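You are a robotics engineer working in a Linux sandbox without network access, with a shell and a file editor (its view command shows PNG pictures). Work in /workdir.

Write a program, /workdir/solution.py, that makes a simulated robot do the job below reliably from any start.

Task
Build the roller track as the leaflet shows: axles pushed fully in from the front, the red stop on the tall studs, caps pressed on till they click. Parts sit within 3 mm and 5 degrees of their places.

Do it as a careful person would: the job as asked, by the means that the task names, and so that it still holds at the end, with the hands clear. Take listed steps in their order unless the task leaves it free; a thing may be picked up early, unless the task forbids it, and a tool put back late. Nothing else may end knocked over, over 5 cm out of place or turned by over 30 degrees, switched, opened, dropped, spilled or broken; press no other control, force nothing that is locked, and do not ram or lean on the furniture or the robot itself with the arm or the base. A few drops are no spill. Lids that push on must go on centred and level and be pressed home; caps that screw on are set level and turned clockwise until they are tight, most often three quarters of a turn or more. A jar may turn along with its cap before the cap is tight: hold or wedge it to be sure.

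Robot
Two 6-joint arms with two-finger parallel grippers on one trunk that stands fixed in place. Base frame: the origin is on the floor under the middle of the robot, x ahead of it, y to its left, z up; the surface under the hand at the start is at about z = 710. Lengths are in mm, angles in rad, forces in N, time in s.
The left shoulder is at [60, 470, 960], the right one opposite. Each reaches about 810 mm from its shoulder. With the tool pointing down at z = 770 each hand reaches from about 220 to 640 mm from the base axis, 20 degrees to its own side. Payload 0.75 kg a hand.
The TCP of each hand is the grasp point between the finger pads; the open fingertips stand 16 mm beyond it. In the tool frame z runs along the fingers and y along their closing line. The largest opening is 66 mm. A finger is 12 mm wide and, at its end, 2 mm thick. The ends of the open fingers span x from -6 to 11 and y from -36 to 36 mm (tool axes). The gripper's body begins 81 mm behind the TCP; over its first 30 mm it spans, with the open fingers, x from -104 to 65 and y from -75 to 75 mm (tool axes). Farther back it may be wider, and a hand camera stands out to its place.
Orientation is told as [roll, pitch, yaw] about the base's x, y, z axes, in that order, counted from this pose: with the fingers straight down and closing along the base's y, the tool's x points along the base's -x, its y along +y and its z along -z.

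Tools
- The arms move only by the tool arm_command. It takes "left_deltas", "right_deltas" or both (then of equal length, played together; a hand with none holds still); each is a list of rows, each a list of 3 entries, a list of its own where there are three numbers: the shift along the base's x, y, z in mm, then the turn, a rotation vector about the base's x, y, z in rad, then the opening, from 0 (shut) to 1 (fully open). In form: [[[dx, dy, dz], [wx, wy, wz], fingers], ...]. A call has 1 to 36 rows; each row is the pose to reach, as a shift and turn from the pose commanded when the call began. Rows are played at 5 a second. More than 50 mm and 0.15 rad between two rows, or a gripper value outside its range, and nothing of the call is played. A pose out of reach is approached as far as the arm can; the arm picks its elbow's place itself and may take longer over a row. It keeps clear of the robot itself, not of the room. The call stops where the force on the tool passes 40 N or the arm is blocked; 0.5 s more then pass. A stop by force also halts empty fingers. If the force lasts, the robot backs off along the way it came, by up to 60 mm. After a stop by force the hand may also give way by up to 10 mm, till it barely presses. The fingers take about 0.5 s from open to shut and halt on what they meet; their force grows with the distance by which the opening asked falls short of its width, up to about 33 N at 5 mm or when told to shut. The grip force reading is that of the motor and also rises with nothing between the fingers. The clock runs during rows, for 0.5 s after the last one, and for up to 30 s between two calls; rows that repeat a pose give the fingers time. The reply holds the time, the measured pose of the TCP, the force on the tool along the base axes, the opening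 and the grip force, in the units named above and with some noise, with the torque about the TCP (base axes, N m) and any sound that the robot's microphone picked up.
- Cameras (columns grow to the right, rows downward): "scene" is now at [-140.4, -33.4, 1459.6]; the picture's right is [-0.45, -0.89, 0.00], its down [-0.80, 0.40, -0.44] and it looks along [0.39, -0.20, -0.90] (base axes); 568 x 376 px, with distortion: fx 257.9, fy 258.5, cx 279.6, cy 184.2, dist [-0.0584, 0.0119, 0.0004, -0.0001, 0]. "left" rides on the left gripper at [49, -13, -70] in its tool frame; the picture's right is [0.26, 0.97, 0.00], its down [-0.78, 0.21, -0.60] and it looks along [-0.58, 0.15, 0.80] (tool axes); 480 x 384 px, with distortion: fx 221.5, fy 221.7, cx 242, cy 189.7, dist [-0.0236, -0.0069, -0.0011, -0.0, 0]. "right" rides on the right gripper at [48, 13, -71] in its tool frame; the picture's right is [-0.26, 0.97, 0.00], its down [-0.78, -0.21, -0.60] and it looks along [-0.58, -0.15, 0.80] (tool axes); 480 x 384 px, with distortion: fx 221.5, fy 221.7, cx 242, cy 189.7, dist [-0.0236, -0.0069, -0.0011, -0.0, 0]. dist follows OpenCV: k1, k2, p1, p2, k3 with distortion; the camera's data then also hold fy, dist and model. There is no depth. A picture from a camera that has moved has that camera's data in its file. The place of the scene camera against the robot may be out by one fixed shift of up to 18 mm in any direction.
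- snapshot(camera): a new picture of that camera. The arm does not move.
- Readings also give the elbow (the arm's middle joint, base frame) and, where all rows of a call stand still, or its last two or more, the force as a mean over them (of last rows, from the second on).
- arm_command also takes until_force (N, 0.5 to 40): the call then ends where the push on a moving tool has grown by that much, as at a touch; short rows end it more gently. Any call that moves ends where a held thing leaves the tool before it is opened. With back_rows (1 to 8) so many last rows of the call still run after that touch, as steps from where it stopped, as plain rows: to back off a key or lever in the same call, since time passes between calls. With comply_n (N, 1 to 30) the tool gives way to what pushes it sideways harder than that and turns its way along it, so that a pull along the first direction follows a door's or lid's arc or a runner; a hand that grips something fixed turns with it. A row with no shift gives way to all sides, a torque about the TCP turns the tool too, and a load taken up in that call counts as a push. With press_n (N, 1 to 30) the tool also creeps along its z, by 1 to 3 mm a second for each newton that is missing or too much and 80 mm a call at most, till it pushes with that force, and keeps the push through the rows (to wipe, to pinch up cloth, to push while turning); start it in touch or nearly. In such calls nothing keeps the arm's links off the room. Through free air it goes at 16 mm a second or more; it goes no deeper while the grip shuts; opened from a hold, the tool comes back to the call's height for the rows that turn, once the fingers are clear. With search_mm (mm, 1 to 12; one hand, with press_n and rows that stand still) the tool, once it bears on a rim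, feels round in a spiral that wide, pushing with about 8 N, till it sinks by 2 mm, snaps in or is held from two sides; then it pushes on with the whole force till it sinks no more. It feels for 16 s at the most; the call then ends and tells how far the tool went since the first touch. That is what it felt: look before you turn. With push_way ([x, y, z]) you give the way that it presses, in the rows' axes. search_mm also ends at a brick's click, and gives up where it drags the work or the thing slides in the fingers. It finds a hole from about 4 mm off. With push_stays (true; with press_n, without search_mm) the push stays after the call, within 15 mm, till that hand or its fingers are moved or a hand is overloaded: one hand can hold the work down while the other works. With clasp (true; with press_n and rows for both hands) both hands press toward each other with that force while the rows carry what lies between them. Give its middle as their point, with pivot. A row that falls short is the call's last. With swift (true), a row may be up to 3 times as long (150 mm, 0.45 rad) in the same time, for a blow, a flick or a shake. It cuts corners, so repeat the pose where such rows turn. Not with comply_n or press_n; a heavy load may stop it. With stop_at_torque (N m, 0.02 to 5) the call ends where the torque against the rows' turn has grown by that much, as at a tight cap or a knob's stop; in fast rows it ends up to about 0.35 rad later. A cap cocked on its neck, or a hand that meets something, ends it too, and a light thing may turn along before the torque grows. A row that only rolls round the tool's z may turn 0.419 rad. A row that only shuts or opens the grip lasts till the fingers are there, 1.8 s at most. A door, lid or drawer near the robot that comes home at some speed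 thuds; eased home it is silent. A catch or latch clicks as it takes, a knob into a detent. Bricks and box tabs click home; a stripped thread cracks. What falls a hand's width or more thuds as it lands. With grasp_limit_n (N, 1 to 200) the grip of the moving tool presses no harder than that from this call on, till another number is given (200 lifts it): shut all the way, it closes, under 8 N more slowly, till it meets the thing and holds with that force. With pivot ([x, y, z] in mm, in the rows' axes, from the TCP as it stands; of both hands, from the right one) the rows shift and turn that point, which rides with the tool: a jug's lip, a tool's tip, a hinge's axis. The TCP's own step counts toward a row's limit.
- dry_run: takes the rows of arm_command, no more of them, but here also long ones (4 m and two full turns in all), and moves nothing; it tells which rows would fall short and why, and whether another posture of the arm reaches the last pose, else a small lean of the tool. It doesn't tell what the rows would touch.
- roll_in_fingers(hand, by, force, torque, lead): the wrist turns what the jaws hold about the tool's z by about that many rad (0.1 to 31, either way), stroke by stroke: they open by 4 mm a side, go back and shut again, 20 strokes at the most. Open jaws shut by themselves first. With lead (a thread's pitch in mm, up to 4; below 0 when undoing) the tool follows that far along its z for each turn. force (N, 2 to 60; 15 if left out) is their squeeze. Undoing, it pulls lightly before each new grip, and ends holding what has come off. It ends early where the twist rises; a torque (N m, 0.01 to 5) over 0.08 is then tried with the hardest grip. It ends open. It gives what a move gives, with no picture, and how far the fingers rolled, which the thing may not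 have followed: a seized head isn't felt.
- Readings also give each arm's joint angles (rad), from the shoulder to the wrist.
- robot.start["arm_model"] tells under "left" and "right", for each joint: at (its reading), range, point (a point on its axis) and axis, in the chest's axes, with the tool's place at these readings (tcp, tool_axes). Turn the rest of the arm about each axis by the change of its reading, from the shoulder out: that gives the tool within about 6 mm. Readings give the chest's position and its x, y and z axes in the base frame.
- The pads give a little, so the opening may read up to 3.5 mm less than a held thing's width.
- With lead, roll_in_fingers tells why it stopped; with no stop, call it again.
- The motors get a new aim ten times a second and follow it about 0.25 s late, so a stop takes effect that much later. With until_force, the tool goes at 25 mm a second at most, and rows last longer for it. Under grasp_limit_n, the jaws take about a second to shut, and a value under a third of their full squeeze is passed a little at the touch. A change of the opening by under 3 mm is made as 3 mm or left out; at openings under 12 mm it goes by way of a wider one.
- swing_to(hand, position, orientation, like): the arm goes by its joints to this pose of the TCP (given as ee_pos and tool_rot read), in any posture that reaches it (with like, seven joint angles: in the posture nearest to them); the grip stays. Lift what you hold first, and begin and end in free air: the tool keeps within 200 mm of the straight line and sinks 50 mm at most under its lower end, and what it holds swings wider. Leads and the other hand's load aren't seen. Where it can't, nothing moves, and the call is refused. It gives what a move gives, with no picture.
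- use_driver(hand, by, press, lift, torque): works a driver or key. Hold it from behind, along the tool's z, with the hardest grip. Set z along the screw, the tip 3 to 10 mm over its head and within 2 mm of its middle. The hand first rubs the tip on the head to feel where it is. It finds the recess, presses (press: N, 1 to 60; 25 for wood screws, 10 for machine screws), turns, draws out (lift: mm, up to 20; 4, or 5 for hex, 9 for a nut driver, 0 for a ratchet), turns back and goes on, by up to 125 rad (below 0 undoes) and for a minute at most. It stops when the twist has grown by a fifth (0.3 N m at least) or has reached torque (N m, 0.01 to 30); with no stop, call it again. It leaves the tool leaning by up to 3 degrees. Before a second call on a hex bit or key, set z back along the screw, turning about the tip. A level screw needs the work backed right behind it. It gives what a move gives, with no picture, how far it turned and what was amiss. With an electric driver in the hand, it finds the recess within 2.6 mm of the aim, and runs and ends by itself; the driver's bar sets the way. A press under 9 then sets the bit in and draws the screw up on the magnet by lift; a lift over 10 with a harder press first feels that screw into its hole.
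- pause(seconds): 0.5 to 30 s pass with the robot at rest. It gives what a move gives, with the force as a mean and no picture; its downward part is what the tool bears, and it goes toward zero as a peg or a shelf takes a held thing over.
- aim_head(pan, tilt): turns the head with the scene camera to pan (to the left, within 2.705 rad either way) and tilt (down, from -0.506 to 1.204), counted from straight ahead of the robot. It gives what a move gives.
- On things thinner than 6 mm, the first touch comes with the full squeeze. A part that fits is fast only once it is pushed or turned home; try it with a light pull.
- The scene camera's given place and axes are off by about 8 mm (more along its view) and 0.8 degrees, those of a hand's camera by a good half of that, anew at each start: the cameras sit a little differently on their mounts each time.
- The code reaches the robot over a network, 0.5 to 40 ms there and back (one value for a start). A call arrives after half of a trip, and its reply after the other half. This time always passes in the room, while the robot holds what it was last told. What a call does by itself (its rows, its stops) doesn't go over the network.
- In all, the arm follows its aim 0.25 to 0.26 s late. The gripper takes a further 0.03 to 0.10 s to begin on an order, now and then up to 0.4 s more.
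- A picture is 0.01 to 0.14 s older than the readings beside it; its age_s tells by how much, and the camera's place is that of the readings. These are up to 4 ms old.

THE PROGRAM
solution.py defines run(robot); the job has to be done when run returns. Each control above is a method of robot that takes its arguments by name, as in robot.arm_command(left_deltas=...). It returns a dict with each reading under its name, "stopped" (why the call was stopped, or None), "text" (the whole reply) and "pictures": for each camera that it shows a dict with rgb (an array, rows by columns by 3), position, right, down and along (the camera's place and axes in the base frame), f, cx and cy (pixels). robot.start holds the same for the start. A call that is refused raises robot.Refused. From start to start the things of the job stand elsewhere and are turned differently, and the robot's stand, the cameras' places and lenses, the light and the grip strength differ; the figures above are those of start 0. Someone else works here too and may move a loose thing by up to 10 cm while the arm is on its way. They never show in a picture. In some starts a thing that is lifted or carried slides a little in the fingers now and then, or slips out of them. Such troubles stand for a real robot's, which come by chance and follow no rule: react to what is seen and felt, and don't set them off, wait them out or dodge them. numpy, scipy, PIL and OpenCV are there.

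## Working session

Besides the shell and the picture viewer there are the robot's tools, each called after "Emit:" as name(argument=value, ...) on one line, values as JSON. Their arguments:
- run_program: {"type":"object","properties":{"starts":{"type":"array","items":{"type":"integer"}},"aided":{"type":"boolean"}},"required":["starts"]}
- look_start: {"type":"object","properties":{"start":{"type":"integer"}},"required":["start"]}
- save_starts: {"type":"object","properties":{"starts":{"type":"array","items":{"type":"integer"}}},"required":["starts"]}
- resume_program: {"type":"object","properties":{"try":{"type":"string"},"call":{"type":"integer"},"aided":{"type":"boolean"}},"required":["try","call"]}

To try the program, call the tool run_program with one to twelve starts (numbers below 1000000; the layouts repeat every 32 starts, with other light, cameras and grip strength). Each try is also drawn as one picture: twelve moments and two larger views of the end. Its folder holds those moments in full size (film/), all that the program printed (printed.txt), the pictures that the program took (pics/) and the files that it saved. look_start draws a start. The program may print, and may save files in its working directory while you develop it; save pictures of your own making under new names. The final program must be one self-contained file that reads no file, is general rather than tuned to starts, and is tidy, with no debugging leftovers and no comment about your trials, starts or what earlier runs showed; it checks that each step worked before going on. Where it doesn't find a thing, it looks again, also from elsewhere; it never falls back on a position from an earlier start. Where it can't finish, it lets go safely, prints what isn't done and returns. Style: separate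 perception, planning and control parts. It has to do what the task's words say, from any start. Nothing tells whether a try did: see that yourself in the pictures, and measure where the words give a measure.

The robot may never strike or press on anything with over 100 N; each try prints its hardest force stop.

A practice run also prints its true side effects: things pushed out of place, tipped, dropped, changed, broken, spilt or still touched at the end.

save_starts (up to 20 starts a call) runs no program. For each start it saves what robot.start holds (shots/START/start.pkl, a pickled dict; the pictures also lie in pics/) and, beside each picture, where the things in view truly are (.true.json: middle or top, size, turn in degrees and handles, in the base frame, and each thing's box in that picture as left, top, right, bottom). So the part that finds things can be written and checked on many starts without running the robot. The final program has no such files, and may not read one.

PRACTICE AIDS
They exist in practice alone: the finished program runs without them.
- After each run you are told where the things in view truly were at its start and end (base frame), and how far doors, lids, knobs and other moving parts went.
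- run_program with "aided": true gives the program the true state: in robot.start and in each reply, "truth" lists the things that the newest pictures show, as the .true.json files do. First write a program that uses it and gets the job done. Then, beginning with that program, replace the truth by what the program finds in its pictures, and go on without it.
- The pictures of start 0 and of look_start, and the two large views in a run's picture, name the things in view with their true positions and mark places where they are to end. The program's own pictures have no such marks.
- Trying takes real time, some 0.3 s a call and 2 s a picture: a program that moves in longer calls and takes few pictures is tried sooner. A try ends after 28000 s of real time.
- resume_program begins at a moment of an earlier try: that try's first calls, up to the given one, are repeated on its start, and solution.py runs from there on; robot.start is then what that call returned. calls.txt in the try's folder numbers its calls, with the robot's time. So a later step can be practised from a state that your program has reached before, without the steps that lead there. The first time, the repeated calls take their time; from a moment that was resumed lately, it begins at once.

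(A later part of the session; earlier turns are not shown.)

```bash
cd /workdir; cat src/e_chain.py src/f_hand.py src/g_scene.py
```

```text
from d_vision import *

JOINTS = [0, 1, 3, 4, 5, 6]


def turns(axis, angles):
    """Rotation matrices about the y (1) or z (2) axis, for an array of angles."""
    i, j = (axis + 1) % 3, (axis + 2) % 3
    r = np.zeros(np.shape(angles) + (3, 3))
    r[..., axis, axis] = 1
    r[..., i, i] = r[..., j, j] = np.cos(angles)
    r[..., j, i] = np.sin(angles)
    r[..., i, j] = -r[..., j, i]
    return r


class Chain:
    """Kinematics of an arm with waist, shoulder, elbow and a roll-pitch-roll wrist, in the base frame."""

    AXES = (2, 1, 1, 2, 1, 2)

    def __init__(self, model, chest):
        at, points, axes = (np.array(model[key])[JOINTS] for key in ("at", "point", "axis"))
        tool = pose(model["tcp"] + chest, Rotation.from_matrix(np.array(model["tool_axes"]).T).as_matrix())
        corners = np.vstack([points[[1, 2, 4]] + chest, tool[:3, 3]])
        self.shoulder, self.lengths = corners[0], np.linalg.norm(np.diff(corners, axis=0), axis=1)
        self.limits = np.array(model["range"])[JOINTS]
        self.signs, self.zeros = np.ones(6), np.zeros(6)
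        angles = self._angles(tool)
        self.signs = np.sign((self.links(angles)[1] * axes).sum(1))
        self.zeros = angles - self.signs * at

    def links(self, q):
        """For one or many postures: shoulder, elbow, wrist and TCP; the joints' axes; the tool's rotation."""
        angles = self.signs * np.asarray(q) + self.zeros
        r, axes, directions = np.eye(3), [], []
        for k, axis in enumerate(self.AXES):
            r = r @ turns(axis, angles[..., k])
            axes.append(r[..., axis] * self.signs[k])
            if axis == 1:
                directions.append(r[..., 2])
        steps = np.stack([0 * directions[0]] + directions, -2) * np.r_[0, self.lengths][:, None]
        return self.shoulder + steps.cumsum(-2), np.stack(axes, -2), r

    def pose(self, q):
        corners, _, r = self.links(q)
        return pose(corners[3], r)

    def jacobian(self, q):
        corners, axes, _ = self.links(q)
        return np.vstack([np.cross(axes, corners[3] - corners[[0, 0, 1, 2, 2, 2]]).T, axes.T])

    def loads(self, q):
        """The torque that the arm's own weight puts on each joint, roughly, in N m."""
        corners, axes, _ = self.links(q)
        middles = (corners[:-1] + corners[1:]) / 2
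        moments = [np.cross((middles[k:] - corners[k]).sum(0), -0.008 * Z) for k in (0, 0, 1, 2, 2, 2)]
        return (np.array(moments) * axes).sum(1)

    def _angles(self, tool):
        upper, fore, hand = self.lengths
        wrist = tool[:3, 3] - hand * tool[:3, 2] - self.shoulder
        cosine = (wrist @ wrist - upper ** 2 - fore ** 2) / (2 * upper * fore)
        if abs(cosine) > 1:
            return None
        waist, elbow = np.arctan2(wrist[1], wrist[0]), np.arccos(cosine)
        lift = np.arctan2(norm(wrist[:2]), wrist[2]) - np.arctan2(fore * np.sin(elbow), upper + fore * cosine)
        r = (turns(2, waist) @ turns(1, lift + elbow)).T @ tool[:3, :3]
        return np.array([waist, lift, elbow, np.arctan2(r[1, 2], r[0, 2]), np.arccos(np.clip(r[2, 2], -1, 1)),
                         np.arctan2(r[2, 1], -r[2, 0])])

    def solve(self, tool):
        """The posture with the elbow up and the wrist bent down that gives this pose; None out of reach."""
        angles = self._angles(tool)
        if angles is not None:
            return (self.signs * (angles - self.zeros) + np.pi) % (2 * np.pi) - np.pi
        return None
from e_chain import *


class Hand(Frame):
    """Where a hand truly is in the kit's frame: what its joints read, put right by errors that pictures pin down.

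    The errors are the pose of the arm's stand, the joints' zeros, their sag under load, the seat of the gripper,
    and a rest that wanders as the arm moves.
    """

    STAND, ZEROS, SAG, SEAT, WANDER = slice(0, 6), slice(6, 12), slice(12, 18), slice(18, 21), slice(21, 27)
    WANDERING = spread(0.6, 0.2)

    def __init__(self, side, start):
        joints = np.diag(np.r_[12, 8, 15, 35, 35, 40, 0.1, 0.5, 1.5, 4, 4, 0.1] ** 2 * 1e-6)
        cov = block_diag(spread((20, 20, 12), (0.3, 0.3, 1.2)), joints, np.diag([0.5, 0.5, 4]), self.WANDERING)
        super().__init__(np.eye(4), cov, solids=hand_solids() + [camera_solid()])
        self.prior = cov.copy()
        self.side, self.chain = side, Chain(start["arm_model"][side], np.array(start["chest position"]))
        self.base, self.errors, self.q, self.gain = np.eye(4), np.zeros(len(cov)), None, np.ones(3)
        self.fingers = [Frame(np.eye(4), None, self, finger_solids(sign)) for sign in (-1, 1)]
        self.read(start)
        self.lens = start["pictures"][side]
        self.camera = Frame(inv(self.local) @ camera_pose(self.lens), spread(5, 0.4), self)

    @property
    def bodies(self):
        return [self] + self.fingers

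    @property
    def stand(self):
        """The base frame as this arm has it, in the kit's frame."""
        return nudged(np.eye(4), self.errors[self.STAND]) @ self.base

    def read(self, reply):
        q = np.array(reply[self.side + "_joint angles"])[JOINTS]
        if self.q is not None:
            kept = np.ones(len(self.cov))
            kept[self.WANDER] = share = np.exp(-np.abs(q - self.q).sum() / 0.6)
            self.errors, self.cov = self.errors * kept, self.cov * np.outer(kept, kept)
            self.cov[self.WANDER, self.WANDER] += (1 - share ** 2) * self.WANDERING
        self.set(q, reply[self.side + "_grip_width"])

    def set(self, q, opening):
        self.q, self.opening, self.local = q, opening, self.place(q)
        for finger, sign in zip(self.fingers, (-1, 1)):
            finger.local = pose(sign * opening / 2 * Y)

    def true_angles(self, q):
        return q + self.errors[self.ZEROS] + self.errors[self.SAG] * self.chain.loads(q)

    def place(self, q):
        """The tool's pose where the joints read q."""
        tool = self.stand @ self.chain.pose(self.true_angles(q)) @ pose(self.errors[self.SEAT])
        return nudged(tool, self.errors[self.WANDER])

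    def posture(self, tool):
        """What the joints read with the tool at this pose; None out of reach."""
        tool = inv(self.stand) @ nudged(tool, -self.errors[self.WANDER]) @ pose(-self.errors[self.SEAT])
        q = self.chain.solve(tool)
        return None if q is None else 2 * q - self.true_angles(q)

    def freedom(self):
        stand = np.eye(6)
        stand[:3, 3:] = np.cross(self.local[:3, 3], np.eye(3))
        joints = np.kron(np.eye(2), self.stand[:3, :3]) @ self.chain.jacobian(self.true_angles(self.q))
        seat = np.vstack([self.local[:3, :3], np.zeros((3, 3))])
        return self, np.hstack([stand, joints, joints * self.chain.loads(self.q), seat, np.eye(6)])

    def nudge(self, step):
        self.errors = self.errors + step
        self.local = self.place(self.q)
from f_hand import *

TABLE_HEIGHT = 710
SIDES = ("left", "right")


class Trouble(Exception):
    """A step that can't be done."""


class Part(Frame):
    """A part of the kit. Its parent is the hand that holds it; seat is its pose once it is built in."""

    def __init__(self, kind, local, cov):
        super().__init__(local, cov, None, kind.solids)
        self.kind, self.seat = kind, None

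    def sliding(self):
        """How a held part may have moved between the pads."""
        return spread((0.5, 0.1, 0.5), (0.15, 0.7, 0.15))

    def attach(self, hand, picked):
        """Notes that the hand has shut on the part, which has centred it and turned it flat to the pads."""
        t = inv(hand.world) @ picked
        across = t[:3, :3] @ self.kind.closing
        square = rot(np.cross(across, Y * np.sign(across[1]))) @ t[:3, :3]
        self.local, self.parent = pose(t[:3, 3] * (1, 0, 1), square), hand
        self.cov = spread((1, 0.5, 1), (1, 2, 1))

    def detach(self):
        self.local, self.parent, self.cov = self.world, None, spread(1.5, 1.5)


def level_poses(places, yaws):
    """A level pose for each of the places at each of the yaws."""
    poses = np.tile(np.eye(4), (len(places), len(yaws), 1, 1))
    poses[:, :, :3, :3], poses[:, :, :3, 3] = turns(2, np.array(yaws)), np.array(places)[:, None]
    return poses.reshape(-1, 4, 4)


def part_marks(kind):
    """The colours of a part inside its outline, and not just outside it."""
    filled = [solid for solid in kind.solids if solid.colour != "hole"]
    return Marks(*((solid.shell(outward), solid.colour, weight / len(filled))
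                   for solid in filled for outward, weight in ((-2.5, 1), (5, -0.5))))


def finger_marks(hand):
    """The colour of the fingers inside their outline, as the hand's own camera sees it, and not outside it."""
    groups = []
    for finger in hand.fingers:
        wedge = finger.solids[0]
        seen, crease = wedge.outline(apply(inv(finger.world), hand.camera.world[:3, 3]))
        seen = seen[~crease & (wedge.points[seen, 2] > -15)]
        groups += [(apply(finger.world, wedge.points[seen] - 1.5 * sign * wedge.outward[seen]), "finger", sign)
                   for sign in (1, -1)]
    return Marks(*groups)


def kit_marks(placed):
    """The colours of the board, of the base plate and of the parts placed as (kind, pose)."""
    plate = np.array([(x, y, PLATE_TOP) for x in (-54, -40, 0, 54) for y in np.linspace(-152, 152, 12)])
    groups = [(plate, "plate", 0.25)]
    groups += [(apply(t, kind.solids[0].shell(-3)[::2]), kind.solids[0].colour, kind.length / 2000)
               for kind, t in placed]
    board = np.array([(x, y, 0) for x in np.linspace(-195, 110, 9) for y in np.linspace(-340, 340, 19)])
    taken = cKDTree(np.vstack([points[:, :2] for points, _, _ in groups]))
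    return Marks(*groups, (board[taken.query(board[:, :2])[0] > 22], "board", 0.4))


class Scene:
    """What is known of the kit, its parts and the hands, kept up to date by pictures."""

    def __init__(self, robot):
        self.robot, self.parts = robot, []
        self.kit, self.room = (Frame(np.eye(4), solids=solids) for solids in (kit_solids(), room_solids()))
        self.hands = [Hand(side, robot.start) for side in SIDES]
        self.fit, self.pictures = None, []

    @property
    def bodies(self):
        return [self.kit, self.room] + self.parts + [body for hand in self.hands for body in hand.bodies]

    def shoot(self, hand):
        return Picture(self.robot.snapshot(camera=hand.side)["pictures"][hand.side], hand.camera, hand.gain)

    def mount_camera(self, hand, pictures):
        """Finds how the hand's camera sits from the outline of its open fingers."""
        marks, eye = finger_marks(hand), hand.camera.world[:3, 3]
        maps = [ColourMap(picture, [], marks.colours, 2) for picture in pictures]
        turn = np.kron(np.eye(2), hand.local[:3, :3])
        step, _ = best_step(lambda steps: marks.score(maps, moved(marks.points, -steps @ turn.T, eye)),
                            hand.camera.cov, 1000)
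        fit = Fit(pictures, hand.fingers, hand.fingers, [hand.camera], (12, 8, 5, 3, 2, 2), {hand.camera: step})
        return fit.support(hand.fingers)[1] > 0.6

    def overview(self):
        """Seeks the kit in a picture from the head; if it is there, notes where it and its big parts are."""
        data = self.robot.snapshot(camera="scene")["pictures"]["scene"]
        eye = Frame(camera_pose(data), spread((20, 20, 15), (0.8, 0.8, 2)))
        picture, marks = Picture(data, eye), kit_marks([(ROLLER, runner) for runner in RUNNERS])
        places = [(x, y, TABLE_HEIGHT - TABLE_TOP) for x in range(300, 700, 16) for y in range(-500, 500, 16)]
        kit, _ = marks.best_pose([ColourMap(picture, [], marks.colours, 1.5, 1.8)],
                                 level_poses(places, np.arange(-42, 43, 6) * DEG), spread(10, (0.5, 0.5, 3)))
        eye.local, self.parts = inv(kit) @ eye.local, []
        picture.balance([self.kit])
        self.fit = Fit([picture], [self.kit, self.room], [self.kit], [eye], (5, 3, 2))
        if self.fit.support([self.kit])[1] < 0.4:
            return False
        kit = camera_pose(data) @ inv(eye.local)
        kit = pose(np.r_[kit[:2, 3], TABLE_HEIGHT - TABLE_TOP], rot(rotvec(kit[:3, :3]) * Z))
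        for hand in self.hands:
            hand.base = inv(kit)
            hand.set(hand.q, hand.opening)
        self.take_stock((ROLLER, RAIL, STOP), [picture])
        return len(self.parts) >= 4

    def missing(self, kind):
        return kind.count - sum(part.kind is kind for part in self.parts)

    def seek(self, kind, pictures):
        """The best match by colour for a part that lies where no known body does; None if there is none."""
        marks = part_marks(kind)
        maps, places = [ColourMap(picture, self.bodies, marks.colours) for picture in pictures], [np.zeros((0, 3))]
        for colour_map in maps:
            pixels = np.argwhere(colour_map.maps[..., marks.colours[0]] > 0.2)[:, ::-1]
            eye, rays = colour_map.picture.eye, colour_map.picture.rays(pixels)
            rays = rays[rays[:, 2] < -0.1]
            places.append(eye + rays * (kind.height - eye[2]) / rays[:, 2:])
        places = np.vstack(places)
        places = places[(np.abs(places[:, :2] - (-60, 0)) < (190, 400)).all(1)]
        if not len(places):
            return None
        places = places[np.unique(places[:, :2] // (kind.width / 3 + 1), axis=0, return_index=True)[1]]
        yaws = np.arange(-np.pi / 2, np.pi * (1.5 if kind is AXLE else 0.5), kind.width / kind.length)
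        poses = level_poses(places[::len(places) // 400 + 1], yaws) @ pose(-kind.solids[0].centre * (1, 1, 0))
        cov = spread((4, 4, 0.2), (0.2, 0.2, 3))
        t, score = marks.best_pose(maps, poses, cov)
        return Part(kind, t, cov) if score > 0.3 else None

    def confirm(self, new, pictures):
        """Fits parts that were added on a guess, and takes back those whose outlines the pictures don't show."""
        if new:
            fit = Fit(pictures, self.bodies, new, new, (4, 3, 2))
            fit.accept()
            for part in new:
                part.cov = part.cov + spread((2, 2, 0.2), (0.2, 0.2, 1))
                expected, share = fit.support([part])
                print(part.kind.name, part.world[:3, 3], expected, round(share, 2))
                if expected < (30 if part.kind is AXLE else 8) or share < 0.45:
                    self.parts.remove(part)

    def take_stock(self, kinds, pictures):
        """Adds the parts of these kinds that are missing so far, where colours and outlines show them."""
        known = len(self.parts)
        for kind in kinds:
            while self.missing(kind) and (part := self.seek(kind, pictures)):
                self.parts.append(part)
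        self.confirm(self.parts[known:], pictures)

    def vacant(self, poses):
        return [t for t in poses if all(norm(part.world[:3, 3] - t[:3, 3]) > 20 for part in self.parts)]

    def check_saddles(self, pictures):
        """Adds the axles that lie in their saddles."""
        new = [Part(AXLE, t, spread((2, 1, 0.5), 0.5)) for t in self.vacant(SADDLES)]
        self.parts += new
        self.confirm(new, pictures)

    def register(self, hand):
        """Finds a hand's pose, however roughly it is known, from the colours in its picture."""
        picture, marks = self.shoot(hand), kit_marks([(part.kind, part.world) for part in self.parts])
        maps, derivative = [ColourMap(picture, hand.fingers, marks.colours, 3, 1.8)], hand.freedom()[1]
        cov = derivative @ hand.cov @ derivative.T
        step, _ = best_step(lambda steps: marks.score(maps, moved(marks.points, -steps, hand.local[:3, 3])),
                            cov, 1500, 7)
        step = hand.cov @ derivative.T @ np.linalg.solve(cov, step)
        hand.nudge(step)
        picture.balance(self.bodies)
        hand.nudge(-step)
        self.fit = Fit([picture], self.bodies, [self.kit] + self.parts, [hand] + self.parts, (9, 6, 4, 3, 2),
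                       {hand: step})
        if self.fit.support([self.kit] + self.parts)[1] < 0.45:
            self.fit.undo()
            return False
        self.fit.accept()
        hand.gain, self.pictures = picture.gain, [picture]
        return True

    @property
    def traced(self):
        return [self.kit] + self.parts + [finger for hand in self.hands for finger in hand.fingers]

    def look(self, hands, windows=(5, 3, 2)):
        """Takes a picture from each of these hands and fits all that they show."""
        self.pictures = [self.shoot(hand) for hand in hands]
        for part in self.parts:
            part.cov = part.cov + (spread(0.05, 0.03) if part.parent is None else part.sliding())
        for hand in self.hands:
            hand.cov[hand.WANDER, hand.WANDER] += spread(0.2, 0.05)
        self.fit = Fit(self.pictures, self.bodies, self.traced, self.hands + self.parts, windows)
        self.fit.accept()

    def doubt(self, part, hands):
        """By how many mm pictures from these hands would leave the keys of a part in doubt."""
        estimates = self.hands + [part]
        information = block_diag(*(np.linalg.inv(hand.cov + 0.3 * hand.prior) for hand in self.hands),
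                                 np.linalg.inv(spread(2, 2)))
        for hand in hands:
            edges = Edges(Picture(hand.lens, hand.camera), self.bodies, self.traced)
            jacobian = edges.linearised(estimates)
            information += jacobian.T @ (jacobian * edges.weights()[:, None])
        keys = apply(part.world, part.kind.keys)
        jacobian = slopes(keys.repeat(3, 0), np.tile(np.eye(3), (len(keys), 1)), [part], np.zeros(keys.size, int),
                          self.kit, estimates)
        return np.sqrt(np.trace(jacobian @ np.linalg.solve(information, jacobian.T)) / len(keys))
```

```bash
cd /workdir; cat src/h_space.py src/i_plan.py src/j_arm.py
```

```text
from g_scene import *

BODY_SKIN = np.vstack([solid.shell(4, 14) for solid in hand_solids() + [camera_solid()]])
FINGER_SKIN = np.vstack([solid.skin(spacing) for solid, spacing in zip(finger_solids(1), (4, 10))])
# The robot's own platform, in the base frame, with the distance that the arms keep from it.
PLATFORM = box((-300, 183), (-700, 700), (600, 848), "other")
ARM_MARGIN = 35
FULL_STRETCH = 588


def hand_skin(opening):
    finger = FINGER_SKIN + opening / 2 * Y
    return np.vstack([BODY_SKIN, finger, finger * (1, -1, 1)])


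def forearm_skin(hand, q):
    elbow, wrist = apply(hand.stand, hand.chain.links(hand.true_angles(q))[0][1:3])
    return (np.linspace(elbow, wrist, 10)[:, None] + 38 * np.vstack([np.eye(3), -np.eye(3)])).reshape(-1, 3)


class Obstacles:
    """Solids to be kept clear of, each given with its pose and a margin."""

    def __init__(self, entries):
        self.entries = [(solid, inv(t), margin) for solid, t, margin in entries]
        self.low = np.array([apply(t, solid.corners).min(0) - margin for solid, t, margin in entries])
        self.high = np.array([apply(t, solid.corners).max(0) + margin for solid, t, margin in entries])

    def clearance(self, points, enough):
        """The least distance of the points beyond the margins, if that is less than enough."""
        near = (self.low < points.max(0) + enough) & (self.high > points.min(0) - enough)
        for k in np.flatnonzero(near.all(1)):
            close = points[((points > self.low[k] - enough) & (points < self.high[k] + enough)).all(1)]
            if len(close):
                solid, to_solid, margin = self.entries[k]
                enough = min(enough, solid.clearance(apply(to_solid, close)).min() - margin)
                if enough < 0:
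                    break
        return enough


def arm_entries(hand):
    entries = [(solid, body.world, ARM_MARGIN) for body in hand.bodies for solid in body.solids]
    return entries + [(Solid(forearm_skin(hand, hand.q), "other", False), np.eye(4), ARM_MARGIN)]


class Space:
    """Where one hand can go among the things of the scene, but for those ignored, and the given entries."""

    def __init__(self, scene, hand, entries=(), ignored=()):
        bodies = [scene.kit, scene.room] + [p for p in scene.parts if p not in ignored and p.parent is not hand]
        self.hand = hand
        self.obstacles = Obstacles([(solid, body.world, 0) for body in bodies for solid in body.solids
                                    if solid.colour != "hole"] + [(PLATFORM, hand.stand, -12), *entries])

    def posture(self, tool):
        """The posture for this pose, if it is clear of the joints' limits and of a straight elbow or wrist."""
        q, limits = self.hand.posture(tool), self.hand.chain.limits
        if q is None or (q < limits[:, 0] + 0.1).any() or (q > limits[:, 1] - 0.1).any():
            return None
        return q if self.stretch(q) < FULL_STRETCH and abs(q[3]) < 1.9 and abs(q[4]) > 0.3 else None

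    def stretch(self, q):
        corners = self.hand.chain.links(q)[0]
        return norm(corners[2] - corners[0])

    def effort(self, q):
        """How awkward a posture is: stretched, leaning or twisted."""
        tilt = np.arccos(-self.hand.chain.links(q)[2][2, 2])
        return (max(self.stretch(q) - 480, 0) / 40) ** 2 + (tilt / (25 * DEG)) ** 2 + (q[5] / 2.5) ** 2

    def clearance(self, q, skin, enough=20):
        """How clear the arm is in this posture, with skin as the points that go with the tool."""
        points = np.vstack([apply(self.hand.place(q), skin), forearm_skin(self.hand, q)])
        platform = PLATFORM.clearance(apply(self.hand.chain.pose(q), skin)).min()
        return self.obstacles.clearance(points, enough) if platform > 0 else platform

    def withdrawn(self, q, up, back):
        """The posture with the tool higher, and nearer to the shoulder."""
        tool = self.hand.place(q)
        way = unit((apply(self.hand.stand, self.hand.chain.shoulder) - tool[:3, 3]) * (1, 1, 0))
        return self.posture(shifted(tool, up * Z + back * way))

    def between(self, a, b, mm, rad):
        """Postures on the line from a to b, so close that the tool moves about so far from one to the next."""
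        poses = [self.hand.chain.pose(q) for q in np.linspace(a, b, 5)]
        steps = np.abs([gap(t, before) for before, t in zip(poses, poses[1:])])
        count = 4 * max(np.linalg.norm(steps[:, :3], axis=1).max() / mm, np.linalg.norm(steps[:, 3:], axis=1).max() / rad)
        return list(np.linspace(a, b, int(count) + 2)[1:])

    def route(self, goal, skin, margin=15):
        """The corners of a clear way to the goal posture; None if there is none."""
        start = self.hand.q
        ends = [(q, self.hand.place(q)[:3, 3], self.clearance(q, skin, margin) - 1.5) for q in (start, goal)]

        def clear(a, b):
            for q in self.between(a, b, 16, 0.1):
                at = self.hand.place(q)[:3, 3]
                needed = min([margin] + [least + 0.15 * norm(at - end) for _, end, least in ends])
                if self.clearance(q, skin, margin) < needed:
                    return False
            return True

        lifts = [(0, 0), (30, 0), (60, 15), (100, 40), (60, 100), (150, 100), (220, 160)]
        firsts, lasts = ([self.withdrawn(q, *lift) if any(lift) else q for lift in lifts] for q in (start, goal))
        firsts = [(k, q) for k, q in enumerate(firsts) if q is not None and (not k or clear(start, q))]
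        lasts = [(k, q) for k, q in enumerate(lasts) if q is not None and (not k or clear(q, goal))]
        for (_, first), (_, last) in sorted(product(firsts, lasts), key=lambda p: p[0][0] ** 2 + p[1][0] ** 2):
            if clear(first, last):
                return [first, last, goal]
        return None
from h_space import *

LEANS = np.array([0, 15, -15, 25, -25, 35, -35, 45, -45]) * DEG
# How much wider than a part the fingers are when they reach for it and when they let go of it.
REACH_PLAY, RELEASE_PLAY = 16, 7


def basis(first, second):
    """The rotation whose x is along the first vector and whose y is as near as can be to the second."""
    third = unit(np.cross(first, second))
    return np.c_[unit(first), np.cross(third, unit(first)), third]


def grips(kind):
    """The poses, in a part's frame, in which the tool can hold it."""
    for point, side, lean in product(kind.grips, (1, -1), LEANS):
        r = rot(kind.closing * lean) @ basis(np.cross(side * kind.closing, -Z), side * kind.closing)
        yield pose(point - r @ (FINGER_X, 0, FINGER_END - kind.depth), r)


def spins(kind, t):
    """The poses that are the same as this one but for a turn about a round part's axis."""
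    if kind.axis is None:
        return [t]
    if kind is CAP:
        return [t @ pose(r=rot(Z * angle)) for angle in np.arange(0, 360, 20) * DEG]
    level = basis(t[:3, 0], np.cross(Z, t[:3, 0]))
    return [pose(t[:3, 3], level @ rot(X * angle)) for angle in LEANS]


def as_picked(kind, t):
    """The poses in which a part lying at t may come to be in the fingers, each with a cost; they can tip a bar."""
    skews = [(t @ pose(r=rot(Y * angle * DEG)), abs(angle) / 2.5) for angle in (7, -7, 14, -14) if kind.axis is None]
    return [(spun, 0) for spun in spins(kind, t)] + skews


def as_placed(kind, t):
    """The poses that do for a part that is to be at t."""
    ends = [t] if kind in (AXLE, CAP) else [t, t @ pose(r=rot(Z * np.pi))]
    return [(spun, 0) for end in ends for spun in spins(kind, end)]


def cheapest(space, options, grip, skin, shifts, bound=np.inf):
    """Of the (pose, cost) options for a part, the best for the arm at all the shifts; gives (cost, pose)."""
    ranked, best = [], (bound, None)
    for t, cost in options:
        postures = list(takewhile(lambda q: q is not None, (space.posture(shifted(t @ grip, s)) for s in shifts)))
        if len(postures) == len(shifts):
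            ranked.append((cost + max(map(space.effort, postures)), t, postures))
    for cost, t, postures in sorted(ranked, key=lambda entry: entry[0]):
        if cost >= best[0]:
            break
        clearance = min(space.clearance(q, skin, 4) for q in postures)
        if clearance > 0.5 and cost + 4 - clearance < best[0]:
            best = (cost + 4 - clearance, t)
    return best


class Seat:
    """Where a part is let go, and the way that it comes; the mouths tell how far before it the part must line up."""

    def __init__(self, t, mouths=(), way=-Z):
        self.pose, self.mouths, self.way = t, mouths, way
        self.stroke = max(mouths, default=5) + 16

    def best(self, space, kind, grip, bound=np.inf):
        return cheapest(space, as_placed(kind, self.pose), grip, hand_skin(kind.width + RELEASE_PLAY),
                        [0 * self.way, -self.stroke * self.way], bound)


Transfer = namedtuple("Transfer", "cost hand picked grip")


def plan_transfer(scene, part, lying, seat, bound=40):
    """The best hand and grip to take a part that lies at a pose to a seat; with no hand if there is none."""
    kind, best = part.kind, Transfer(bound, None, None, None)
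    itself = [(solid, lying, 0) for solid in kind.solids if solid.colour != "hole"]
    for hand in scene.hands[::-1]:
        picking, placing = Space(scene, hand, itself, [part]), Space(scene, hand, (), [part])
        for grip in grips(kind):
            cost, placed = seat.best(placing, kind, grip, best.cost)
            if placed is not None:
                more, picked = cheapest(picking, as_picked(kind, lying), grip, hand_skin(kind.width + REACH_PLAY),
                                        [0 * Z, 25 * Z], best.cost - cost)
                if picked is not None:
                    best = Transfer(cost + more, hand, picked, grip)
    return best


def plan_press(scene, part, home, point, way, stroke):
    """The best hand, and its pose at the end, for shut fingertips to push a point of a part along the way home."""
    best = (np.inf, None, None)
    for hand, side, lean in product(scene.hands, (1, -1), LEANS):
        r = rot(Y * lean) @ basis(np.cross(side * Y, -Z), side * Y)
        if r[:, 2] @ way > 0.5:
            corner = (FINGER_X + np.clip(25 * r[:, 0] @ way, -4.9, 4.9), 0, FINGER_END)
            grip = pose(point - r @ corner, r)
            cost, t = cheapest(Space(scene, hand, (), [part]), [(spun, 0) for spun in spins(part.kind, home)], grip,
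                               hand_skin(0), [0 * way, -stroke * way], best[0])
            if t is not None:
                best = (cost, hand, t @ grip)
    return best[1:]


def views(space, target, distances, elevations=(20, 35, 50, 70)):
    """The postures in which the hand's camera has the target just clear of its fingertips, the best first."""
    hand, found = space.hand, []
    sight = hand.camera.local[:3, :3] @ unit((0, -0.2, 1))
    for azimuth, elevation, roll in product(np.arange(0, 360, 22.5) * DEG, np.array(elevations) * DEG, (0, -0.7, 0.7)):
        way = rot(Z * azimuth) @ rot(Y * elevation) @ X
        r = rot(way * roll) @ basis(way, np.cross(Z, way)) @ basis(sight, Y).T
        for distance in distances:
            q = space.posture(pose(target - distance * way - r @ hand.camera.local[:3, 3], r))
            if q is not None:
                found.append((distance / 25 + space.effort(q) / 4, q))
    return [q for _, q in sorted(found, key=lambda entry: entry[0])]


def plan_view(scene, space, part, others=(), count=14):
    """The posture from which a free hand's camera, along with those of the others, tells most of a part's keys."""
    hand, keys, skin = space.hand, apply(part.world, part.kind.keys), hand_skin(WIDEST)
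    now, opening, chosen = hand.q, hand.opening, []
    for q in [now] + views(space, keys[0], (150, 190, 240, 300, 380, 480)):
        eye = apply(hand.place(q), hand.camera.local[:3, 3])
        if all(norm(eye - other) > 70 for other, _ in chosen) and space.clearance(q, skin, 18) >= (18 if chosen else 12):
            chosen.append((eye, q))
            if len(chosen) == count:
                break
    doubts = []
    for _, q in chosen:
        hand.set(q, WIDEST)
        doubts.append(scene.doubt(part, [hand, *others]) * (0.8 if q is now else 1))
    hand.set(now, opening)
    return [chosen[k][1] for k in np.argsort(doubts)]
from i_plan import *


class Arm:
    """Drives one hand. Its joints rest short of their aims, by their sag and friction; the aims make up for that."""

    STIFFNESS = np.array([500, 370, 370, 100, 100, 100])

    def __init__(self, robot, scene, hand):
        self.robot, self.scene, self.hand = robot, scene, hand
        self.aim, self.opening, self.synced = hand.q.copy(), WIDEST, False
        self.way, self.bias = np.ones(6), np.zeros((2, 6))
        self.reply = robot.start

    def lead(self, q, way):
        """How far the aims lie from the joints when these have just moved the given ways (1 or -1)."""
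        loads = self.hand.chain.loads(q)
        sag = loads * [0, 3.5, 1.8, 8, 8, 0] + [0, 0.5, 0, 0, 0, 0]
        friction = np.array([2.3, 4 + 2.2 * abs(loads[1]), 5, 3.5, 3.5, 3.5])
        return (way * friction - sag) / 1000 + np.where(way > 0, *self.bias)

    def take(self, reply):
        self.reply = reply
        for hand in self.scene.hands:
            hand.read(reply)

    def swing(self, q):
        """Sets the aim outright, in free air."""
        tool = self.hand.chain.pose(q)
        angles = Rotation.from_matrix(tool[:3, :3] * (-1, 1, -1)).as_euler("xyz")
        self.take(self.robot.swing_to(hand=self.hand.side, position=tool[:3, 3].tolist(), orientation=angles.tolist()))
        self.aim, self.synced = q, True

    def play(self, aims, **options):
        """Sends the joints' aims, one for each row; tells whether all were played."""
        for at in range(0, len(aims), 36):
            start, chunk = self.hand.chain.pose(self.aim), aims[at:at + 36]
            steps = [gap(self.hand.chain.pose(aim), start).tolist() for aim in chunk]
            rows = [[step[:3], step[3:], self.opening / WIDEST] for step in steps]
            self.take(self.robot.arm_command(**{self.hand.side + "_deltas": rows}, **options))
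            self.aim = chunk[-1]
            if self.reply["stopped"]:
                self.aim, self.synced = self.hand.q + self.lead(self.hand.q, 0 * self.way), False
                return False
        return True

    def follow(self, postures, free=True):
        """Moves through postures, one for each row. In free air, how far they are missed is learnt."""
        aims, before = [], self.hand.q
        for q in postures:
            moving = np.abs(q - before) > 0.0012
            self.way, before = np.where(moving, np.sign(q - before), self.way), np.where(moving, q, before)
            aims.append(q + self.lead(q, self.way))
        done = self.play(aims)
        if done and free:
            miss = np.clip(postures[-1] - self.hand.q, -0.01, 0.01)
            self.bias += miss * np.where([self.way > 0, self.way < 0], 0.25, 0.12)
        return done

    def move(self, tool, speed=20, free=True):
        """Moves the tool straight to a pose, by so many mm a row at the most."""
        step = gap(tool, self.hand.local)
        count = int(max(norm(step[:3]) / speed, norm(step[3:]) / (0.005 * speed))) + 1
        postures = [self.hand.posture(nudged(self.hand.local, step * (k + 1) / count)) for k in range(count)]
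        if any(q is None for q in postures):
            raise Trouble("a place is out of reach")
        return self.follow(postures, free)

    def grip(self, opening):
        self.opening = float(np.clip(opening, 0, WIDEST))
        self.play([self.aim])

    def push(self, tool, force):
        """Aims at a pose and beyond it, so far that the tool would press there with this force."""
        q = self.hand.posture(tool)
        give = self.hand.chain.jacobian(q)[:3].T @ (force @ self.hand.stand[:3, :3]) / 1000 / self.STIFFNESS
        self.way = np.where(give > 0, 1.0, -1.0)
        aim = q + give + self.lead(q, np.clip(give / 0.004, -1, 1))
        return self.play(list(np.linspace(self.aim, aim, 4)[1:]))
```

```bash
cd /workdir; cat src/k_robot.py src/l_job.py dev/harness.py dev/viz.py
```

```text
from j_arm import *


class Worker:
    """Both arms and the cameras together: going places, looking, taking hold and letting go."""

    def __init__(self, robot):
        self.robot, self.scene = robot, Scene(robot)
        self.arms = [Arm(robot, self.scene, hand) for hand in self.scene.hands]

    def other(self, arm):
        return self.arms[1 - self.arms.index(arm)]

    def load(self, arm):
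        return next((part for part in self.scene.parts if part.parent is arm.hand), None)

    def skin(self, arm):
        part = self.load(arm)
        held = [] if part is None else [apply(part.local, part.kind.skin)]
        return np.vstack([hand_skin(arm.hand.opening)] + held)

    def space(self, arm):
        return Space(self.scene, arm.hand, arm_entries(self.other(arm).hand))

    def rest_posture(self, arm):
        return arm.hand.chain.solve(pose((330, 340 if arm is self.arms[0] else -420, 1010), np.diag([-1.0, 1, -1])))

    def try_travel(self, arm, goal):
        """Goes to a posture by a clear way, if there is one."""
        space, skin = self.space(arm), self.skin(arm)
        corners = space.route(goal, skin) if space.clearance(goal, skin, 1) > 0 else None
        if corners is None:
            return False
        postures = []
        for a, b in zip([arm.hand.q] + corners, corners):
            if np.abs(a - b).max() > 1e-6:
                line = space.between(a, b, 25, 0.085)
                share = np.arange(1, len(line) + 1) / len(line)
                postures += [a + (b - a) * s for s in share * share * (3 - 2 * share)]
        if postures and not arm.follow(postures):
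            raise Trouble("an arm was stopped on its way: " + str(arm.reply["stopped"]))
        return True

    def travel(self, arm, goal):
        """Goes to a posture, sending the other arm to its rest if that is in the way."""
        if goal is not None and not self.try_travel(arm, goal):
            self.try_travel(self.other(arm), self.rest_posture(self.other(arm)))
            goal = goal if self.try_travel(arm, goal) else None
        if goal is None:
            raise Trouble("no clear way was found")

    def make_room(self, arm, tools):
        """Sends the other arm to its rest if it is in the way of the hand at any of these poses."""
        other, skin = self.other(arm), self.skin(arm)
        obstacles = Obstacles(arm_entries(other.hand))
        if any(obstacles.clearance(apply(tool, skin), 5) < 5 for tool in tools):
            self.try_travel(other, self.rest_posture(other))

    def survey(self):
        """Finds the kit and its parts, and how each arm and camera really stands."""
        scene = self.scene
        shots = [[Picture(hand.lens, hand.camera)] for hand in scene.hands]
        for arm, pictures in zip(self.arms, shots):
            arm.swing(self.rest_posture(arm))
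            pictures.append(scene.shoot(arm.hand))
        for pan in (None, -0.4, 0, -0.8, 0.4):
            if pan is not None:
                self.robot.aim_head(pan=pan, tilt=1.0)
            if scene.overview():
                break
        else:
            raise Trouble("the kit was not found")
        for arm, pictures, side in zip(self.arms, shots, (1, -1)):
            hand, known = arm.hand, False
            for target, distance in (((-50, 90), 330), ((-40, 230), 260), ((-60, 60), 250)):
                space = self.space(arm)
                options = views(space, np.array([target[0], target[1] * side, 0]), (distance, distance + 60), (50, 65))
                if not any(space.clearance(q, self.skin(arm), 50) >= 50 and self.try_travel(arm, q) for q in options):
                    continue
                if known:
                    scene.look([hand], (10, 6, 4, 3, 2))
                else:
                    pictures.append(scene.shoot(hand))
                    known = scene.mount_camera(hand, pictures) and scene.register(hand)
                if known:
                    scene.take_stock((ROLLER, RAIL, STOP, CAP), scene.pictures)
                    scene.check_saddles(scene.pictures)
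            if not known:
                raise Trouble(f"the {hand.side} camera did not find the kit")
            self.travel(arm, self.rest_posture(arm))

    def pick(self, part, transfer):
        arm, kind = self.arms[self.scene.hands.index(transfer.hand)], part.kind
        relative = inv(part.world) @ transfer.picked

        def tool(back):
            return part.world @ relative @ transfer.grip @ pose(-back * Z)

        if arm.opening < WIDEST:
            arm.grip(WIDEST)
        self.make_room(arm, [tool(0), tool(30)])
        self.travel(arm, arm.hand.posture(tool(55)))
        self.scene.look([arm.hand], (8, 5, 3, 2))
        arm.move(tool(28))
        self.scene.look([arm.hand])
        arm.opening = kind.width + REACH_PLAY
        arm.move(tool(6), 10)
        self.scene.look([arm.hand])
        arm.move(tool(0), 6)
        self.scene.look([arm.hand])
        arm.grip(0)
        part.attach(arm.hand, part.world @ relative)
        arm.move(shifted(arm.hand.local, 25 * Z), 10)
        return arm

    def watch(self, arm, goal):
        """Brings the other hand's camera to where it sees the held part best on its way to the goal."""
        part, watcher, hand = self.load(arm), self.other(arm), arm.hand
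        entries, now = arm_entries(hand), hand.q
        hand.set(hand.posture(goal @ inv(part.local)), hand.opening)
        entries += arm_entries(hand)
        hand.set(now, hand.opening)
        if watcher.opening < WIDEST:
            watcher.grip(WIDEST)
        return any(self.try_travel(watcher, q)
                   for q in plan_view(self.scene, Space(self.scene, watcher.hand, entries), part, [hand]))
from k_robot import *


class Job(Worker):
    """Builds the track in the leaflet's order."""

    def loose(self, kind):
        return [part for part in self.scene.parts if part.kind is kind and part.seat is None]

    def built(self, kind):
        return [part for part in self.scene.parts if part.kind is kind and part.seat is not None]

    def offsets(self, part, goal):
        return apply(part.world, part.kind.keys) - apply(goal, part.kind.keys)

    def insert(self, arm, seat):
        part, scene, way = self.load(arm), self.scene, seat.way
        _, goal = seat.best(Space(scene, arm.hand), part.kind, inv(part.local))

        def tool(before):
            return shifted(goal, -before * way) @ inv(part.local)

        def advance(before, speed=6, free=False):
            arm.move(tool(before), speed, free)
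            scene.look(scene.hands)
            print("keys", before, self.offsets(part, goal).ravel())

        self.make_room(arm, [tool(0), tool(seat.stroke)])
        self.travel(arm, arm.hand.posture(tool(seat.stroke)))
        self.watch(arm, goal)
        scene.look(scene.hands, (8, 5, 3, 2))
        for mouth in seat.mouths:
            for attempt in range(4):
                for before in (8, 5, 3.5, 2.5, 2, 2):
                    advance(mouth + before, free=mouth == seat.mouths[0])
                    if before < 4 and np.linalg.norm(np.cross(self.offsets(part, goal), way), axis=1).max() < 0.9:
                        break
                advance(mouth - 5)
                if (self.offsets(part, goal) @ -way).max() < mouth - 2.5:
                    break
            else:
                raise Trouble(f"the {part.kind.name} would not go in")
        advance(3, 8)
        advance(0.5)
        return goal

    def release(self, arm):
        part = self.load(arm)
        arm.grip(part.kind.width + RELEASE_PLAY)
        part.detach()
        arm.move(arm.hand.local @ pose(-30 * Z), 10)
        self.scene.look(self.scene.hands)

    def press(self, part, home, point, way, forces):
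        remaining = (home[:3, 3] - part.world[:3, 3]) @ way
        hand, tool = plan_press(self.scene, part, home, point, way, remaining + 12)
        arm = self.arms[self.scene.hands.index(hand)]
        arm.grip(0)
        self.make_room(arm, [tool, shifted(tool, -way * (remaining + 12))])
        self.travel(arm, hand.posture(shifted(tool, -way * (remaining + 12))))
        self.scene.look(self.scene.hands)
        arm.move(shifted(tool, -way * (remaining + 3)), 6)
        self.scene.look(self.scene.hands)
        while remaining > 0:
            remaining = max(remaining - 10, 0)
            arm.move(shifted(tool, -way * remaining), 5, False)
            part.local = shifted(home, -way * min(remaining + max((tool - hand.local)[:3, 3] @ way, 0), 60))
            part.cov = spread(1.5, 1)
            self.scene.look(self.scene.hands)
            print("pushed", remaining, gap(hand.local, tool)[:3], gap(part.world, home)[:3])
        for force in forces:
            done = arm.push(tool, force * way)
            part.cov = spread(1.5, 1)
            self.scene.look(self.scene.hands)
            print("press", force, done, arm.reply[hand.side + "_contact_force"], gap(hand.local, tool)[:3], gap(part.world, home)[:3])
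            if not done or "click" in arm.reply["text"]:
                break
        arm.move(shifted(tool, -way * 20), 8, False)
        part.cov = spread(1.5, 1)
        self.scene.look(self.scene.hands)
        print("pressed", gap(part.world, home)[:3])

    def spots(self, kind):
        if kind is ROLLER:
            return self.scene.vacant(RUNNERS + [pose((0, y, 41)) for y in SLOTS[3:]])
        return [pose((x, y, kind.height)) for x in (-110, -150) for y in (0, 60, 120)]

    def fetch(self, kind, seat):
        plans = [(plan_transfer(self.scene, part, part.world, seat), part) for part in self.loose(kind)]
        transfer, part = min(plans, key=lambda plan: plan[0].cost)
        print("direct", transfer.cost, transfer.hand and transfer.hand.side)
        if transfer.cost > 16:
            relays = []
            for spot in self.spots(kind):
                second = plan_transfer(self.scene, part, spot, seat)
                for other in self.loose(kind) if second.hand and norm(spot[:3, 3] - seat.pose[:3, 3]) > 20 else ():
                    first = plan_transfer(self.scene, other, other.world, Seat(spot), transfer.cost - second.cost - 2)
                    if first.hand:
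                        relays.append((first.cost + second.cost, first, other, spot))
            if relays:
                cost, first, part, spot = min(relays, key=lambda relay: relay[0])
                print("relay", cost, first.hand.side, spot[:3, 3])
                arm = self.pick(part, first)
                self.insert(arm, Seat(spot, (28,) if spot[2, 3] > 30 else ()))
                self.release(arm)
                transfer = plan_transfer(self.scene, part, part.world, seat)
        if transfer.hand is None:
            raise Trouble(f"no {kind.name} can be brought to its place")
        return self.pick(part, transfer), part

    def place(self, kind, seat):
        arm, part = self.fetch(kind, seat)
        goal = self.insert(arm, seat)
        self.release(arm)
        part.seat = goal
        print("placed", kind.name, self.offsets(part, goal).ravel())
        return part

    def rail(self, x):
        self.place(RAIL, Seat(pose((x, 0, 33)), (74.2, 52.2)))

    def roller(self, y):
        x = np.mean([rail.world[0, 3] for rail in self.built(RAIL)])
        self.place(ROLLER, Seat(pose((x, y, 41)), (24,)))

    def axle(self, y):
        front = min(self.built(RAIL), key=lambda rail: rail.world[0, 3]).world[:3, 3]
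        home = pose((front[0] - 7 + 51.4, y + front[1], AXLE_HEIGHT))
        part = self.place(AXLE, Seat(shifted(home, -48 * X), (67,), X))
        self.press(part, home, -63.5 * X, X, (5, 10))

    def stop(self):
        self.place(STOP, Seat(pose((0, -STUD_Y, 65), rot(Z * np.pi / 2)), (32.2,)))

    def cap(self, x, y):
        home = pose((x, y, (STOP_TOP if y < 0 else RAIL_TOP) + 8.5))
        part = self.place(CAP, Seat(shifted(home, 4 * Z), (6.2,)))
        self.press(part, home, 8.5 * Z, -Z, (6, 12, 18, 24, 30, 36))

    def steps(self):
        return ([("survey", ())] + [("rail", (x,)) for x in (STUD_X, -STUD_X)] + [("roller", (y,)) for y in SLOTS]
                + [("axle", (y,)) for y in SLOTS] + [("stop", ())]
                + [("cap", (x, y)) for y in (-STUD_Y, STUD_Y) for x in (STUD_X, -STUD_X)])
"""Dev wrapper: logs every call, overlays of every fit, checkpoints."""
import os;os.environ['OPENBLAS_NUM_THREADS']='1'
import sys,pickle,time,os,io,traceback,builtins,json
sys.path[:0]=['/workdir/src','/workdir/dev']
import numpy as np,cv2
import g_scene,d_vision,viz,j_arm
from g_scene import *
np.set_printoptions(precision=1,suppress=True,linewidth=220)
LOG=open('log.txt','w',buffering=1);CALLS=[];STATE=dict(n=0,t=0,truth=None,draw=True,job=None);CPU0=time.process_time()
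def say(*a): builtins._print('%4d %6.1f'%(STATE['n'],STATE['t']),*a,file=LOG)
if not hasattr(builtins,'_print'): builtins._print=builtins.print
for m in list(sys.modules.values()):
    if getattr(m,'__file__',None) and '/workdir/src' in m.__file__: m.print=say
class Spy:
    def __init__(s,robot): s.robot=robot;s.start=robot.start;s.Refused=robot.Refused;STATE['t']=robot.start.get('time',0)
    def __getattr__(s,name):
        f=getattr(s.robot,name)
        def call(**k):
            r=f(**k);STATE['n']+=1
            if 'time' in r: STATE['t']=r['time']
            if 'truth' in r: STATE['truth']=r['truth']
            if name!='snapshot':
                CALLS.append((STATE['n'],name,k,{a:b for a,b in r.items() if a not in('pictures','truth')}))
                if r.get('stopped'): say('STOPPED',name,r['stopped'])
                for l in r.get('text','').split('\n'):
                    if l and not l.startswith(('time','left_','right_','left joints','right joints','chest','head pan')): say('TEXT',l[:200])
            return r
        return call
def show(scene,tag=''):
    if not STATE['draw'] or scene.fit is None: return
    os.makedirs('fit',exist_ok=True)
    ims=[viz.draw(e,1.5,text='%d %s'%(STATE['n'],tag)) for e in scene.fit.edges]
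    if ims: viz.montage(ims,len(ims),'fit/%04d.jpg'%STATE['n'])
def wrap(cls,name,after):
    f=getattr(cls,name)
    def g(s,*a,**k):
        t=time.process_time();r=f(s,*a,**k);after(s,r,time.process_time()-t,*a,**k);return r
    setattr(cls,name,g)
def d6(v): return np.r_[v[:3],v[3:]/DEG]
def after_look(s,r,dt,hands,*a,**k):
    show(s,'look');f=s.fit
    out=['%s %s'%(h.side[0],d6(h.freedom()[1]@f.total[f.slices[f.estimates.index(h)]])) for h in hands if h in f.estimates]
    out+=['%s %s %d/%.2f'%(p.kind.name,d6(f.total[f.slices[f.estimates.index(p)]]),*f.support([p])) for p in s.parts if p.parent and p in f.estimates]
    say('look %.2fs'%dt,'kit %d/%.2f'%f.support([s.kit]+s.parts),*out)
wrap(Scene,'look',after_look)
wrap(Scene,'register',lambda s,r,dt,h:(show(s,'register'),say('register',h.side,r,'%d/%.2f'%s.fit.support([s.kit]+s.parts),d6(h.freedom()[1]@h.errors),'%.1fs'%dt)))
wrap(Scene,'overview',lambda s,r,dt:(show(s,'overview'),say('overview',r,inv(s.hands[0].base)[:3,3],len(s.parts),'%.1fs'%dt)))
wrap(Scene,'mount_camera',lambda s,r,dt,h,p:say('mount',h.side,r,h.camera.local[:3,3],'%.1fs'%dt))
MOVES=[]
def after_follow(s,r,dt,postures,*a,**k):
    h=s.hand;MOVES.append((STATE['n'],h.side,postures[-1],h.q,s.aim,s.way,s.bias.copy(),h.chain.loads(h.q)))
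    say('  move',h.side[0],len(postures),'miss',d6(gap(h.local,h.place(postures[-1]))),'q',(h.q-postures[-1])*1e3,'F',s.reply[h.side+'_contact_force'],'w',h.opening)
wrap(j_arm.Arm,'follow',after_follow)
class Pick(pickle.Pickler):
    def persistent_id(s,o):
        import c_model
        if isinstance(o,Spy): return 'robot'
        if isinstance(o,c_model.Kind): return 'kind:'+o.name.upper()
        if isinstance(o,(d_vision.Fit,d_vision.Picture)): return 'none'
def save(job,tag):
    os.makedirs('ck',exist_ok=True);Pick(open('ck/%04d.pkl'%STATE['n'],'wb')).dump((job,STATE['n']));say('== checkpoint',tag,'cpu %.0f'%(time.process_time()-CPU0))
def load(path,robot):
    import c_model
    class Un(pickle.Unpickler):
        def persistent_load(s,i): return robot if i=='robot' else None if i=='none' else getattr(c_model,i[5:])
    job,STATE['n']=Un(open(path,'rb')).load();job.scene.pictures=[];return job
def main(robot,f):
    for m in list(sys.modules.values()):
        if getattr(m,'__file__',None) and '/workdir/src' in m.__file__: m.print=say
    try: f(Spy(robot))
    except Exception: say(traceback.format_exc());builtins._print(traceback.format_exc()[-700:])
    else: builtins._print(' '*1500)
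    finally: pickle.dump((CALLS,MOVES),open('calls.pkl','wb'));say('end cpu %.0f'%(time.process_time()-CPU0))

try:
    import ctypes,glob
        lib=ctypes.CDLL(f)
        for n in('openblas_set_num_threads','openblas_set_num_threads64_','scipy_openblas_set_num_threads','scipy_openblas_set_num_threads64_'):
            if hasattr(lib,n): getattr(lib,n)(1)
except Exception as e: say('threads',e)
def find_checkpoint(robot):
    t=robot.start['time']
    for d in sorted(glob.glob('/workdir/runs/*/ck/index.txt'),reverse=True):
        for l in open(d):
            n,tt,k,q=l.split()
            if abs(float(tt)-t)<60 and q==str(robot.start.get('right_joint angles')).replace(' ','')+str(robot.start.get('left_joint angles')).replace(' ',''): return os.path.dirname(d)+'/%04d.pkl'%int(n),int(k)
def steps(robot,Job,first=None,last=99):
    k0=0
    if robot.start.get('time',1)>0: path,k0=find_checkpoint(robot);w=load(path,robot);say('resumed',path)
    else: w=Job(robot)
    for k,(name,a) in enumerate(w.steps()):
        if k0<=k<=last and (first is None or k==0 or k in first):
            say('=== step',k,name,a);getattr(w,name)(*a)
            r=robot.pause(seconds=0.5);w.arms[0].take(r);save(w,'%s; resume call %d'%(name,STATE['n']))
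            open('ck/index.txt','a').write('%d %f %d %s\n'%(STATE['n'],r['time'],k+1,(str(r['right_joint angles'])+str(r['left_joint angles'])).replace(' ','')))
    return w
from d_vision import *
def draw(edges,k=2,rot=True,text=''):
    im=np.clip(edges.picture.rgb,0,255)[:,:,::-1];im=(255*(im/255.)**0.75).astype('u1');im=cv2.resize(im,None,fx=k,fy=k,interpolation=cv2.INTER_CUBIC)
    res=edges.residual
    px=edges.found+edges.normal*res[:,None]
    for p,q,r in zip(px,edges.quality,res):
        c=(0,0,255) if q==0 else (0,255,0) if abs(r)<0.5 else (0,255,255) if abs(r)<1 else (255,0,255)
        x,y=((p+.5)*k-.5).round().astype(int)
        if 0<=y<im.shape[0] and 0<=x<im.shape[1]: im[y:y+(2 if k>1.4 else 1),x:x+(2 if k>1.4 else 1)]=c
    if rot and im.shape[1]==int(round(480*k)): im=im[::-1,::-1].copy()
    cv2.putText(im,text,(3,14),0,0.5,(0,255,255),1)
    return im
def montage(ims,cols,path):
    H=max(i.shape[0] for i in ims);W=max(i.shape[1] for i in ims)
    ims=[np.pad(i,((0,H-i.shape[0]),(0,W-i.shape[1]),(0,0))) for i in ims]
    while len(ims)%cols: ims.append(np.zeros_like(ims[0]))
    cv2.imwrite(path,np.vstack([np.hstack(ims[i:i+cols]) for i in range(0,len(ims),cols)]))
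```

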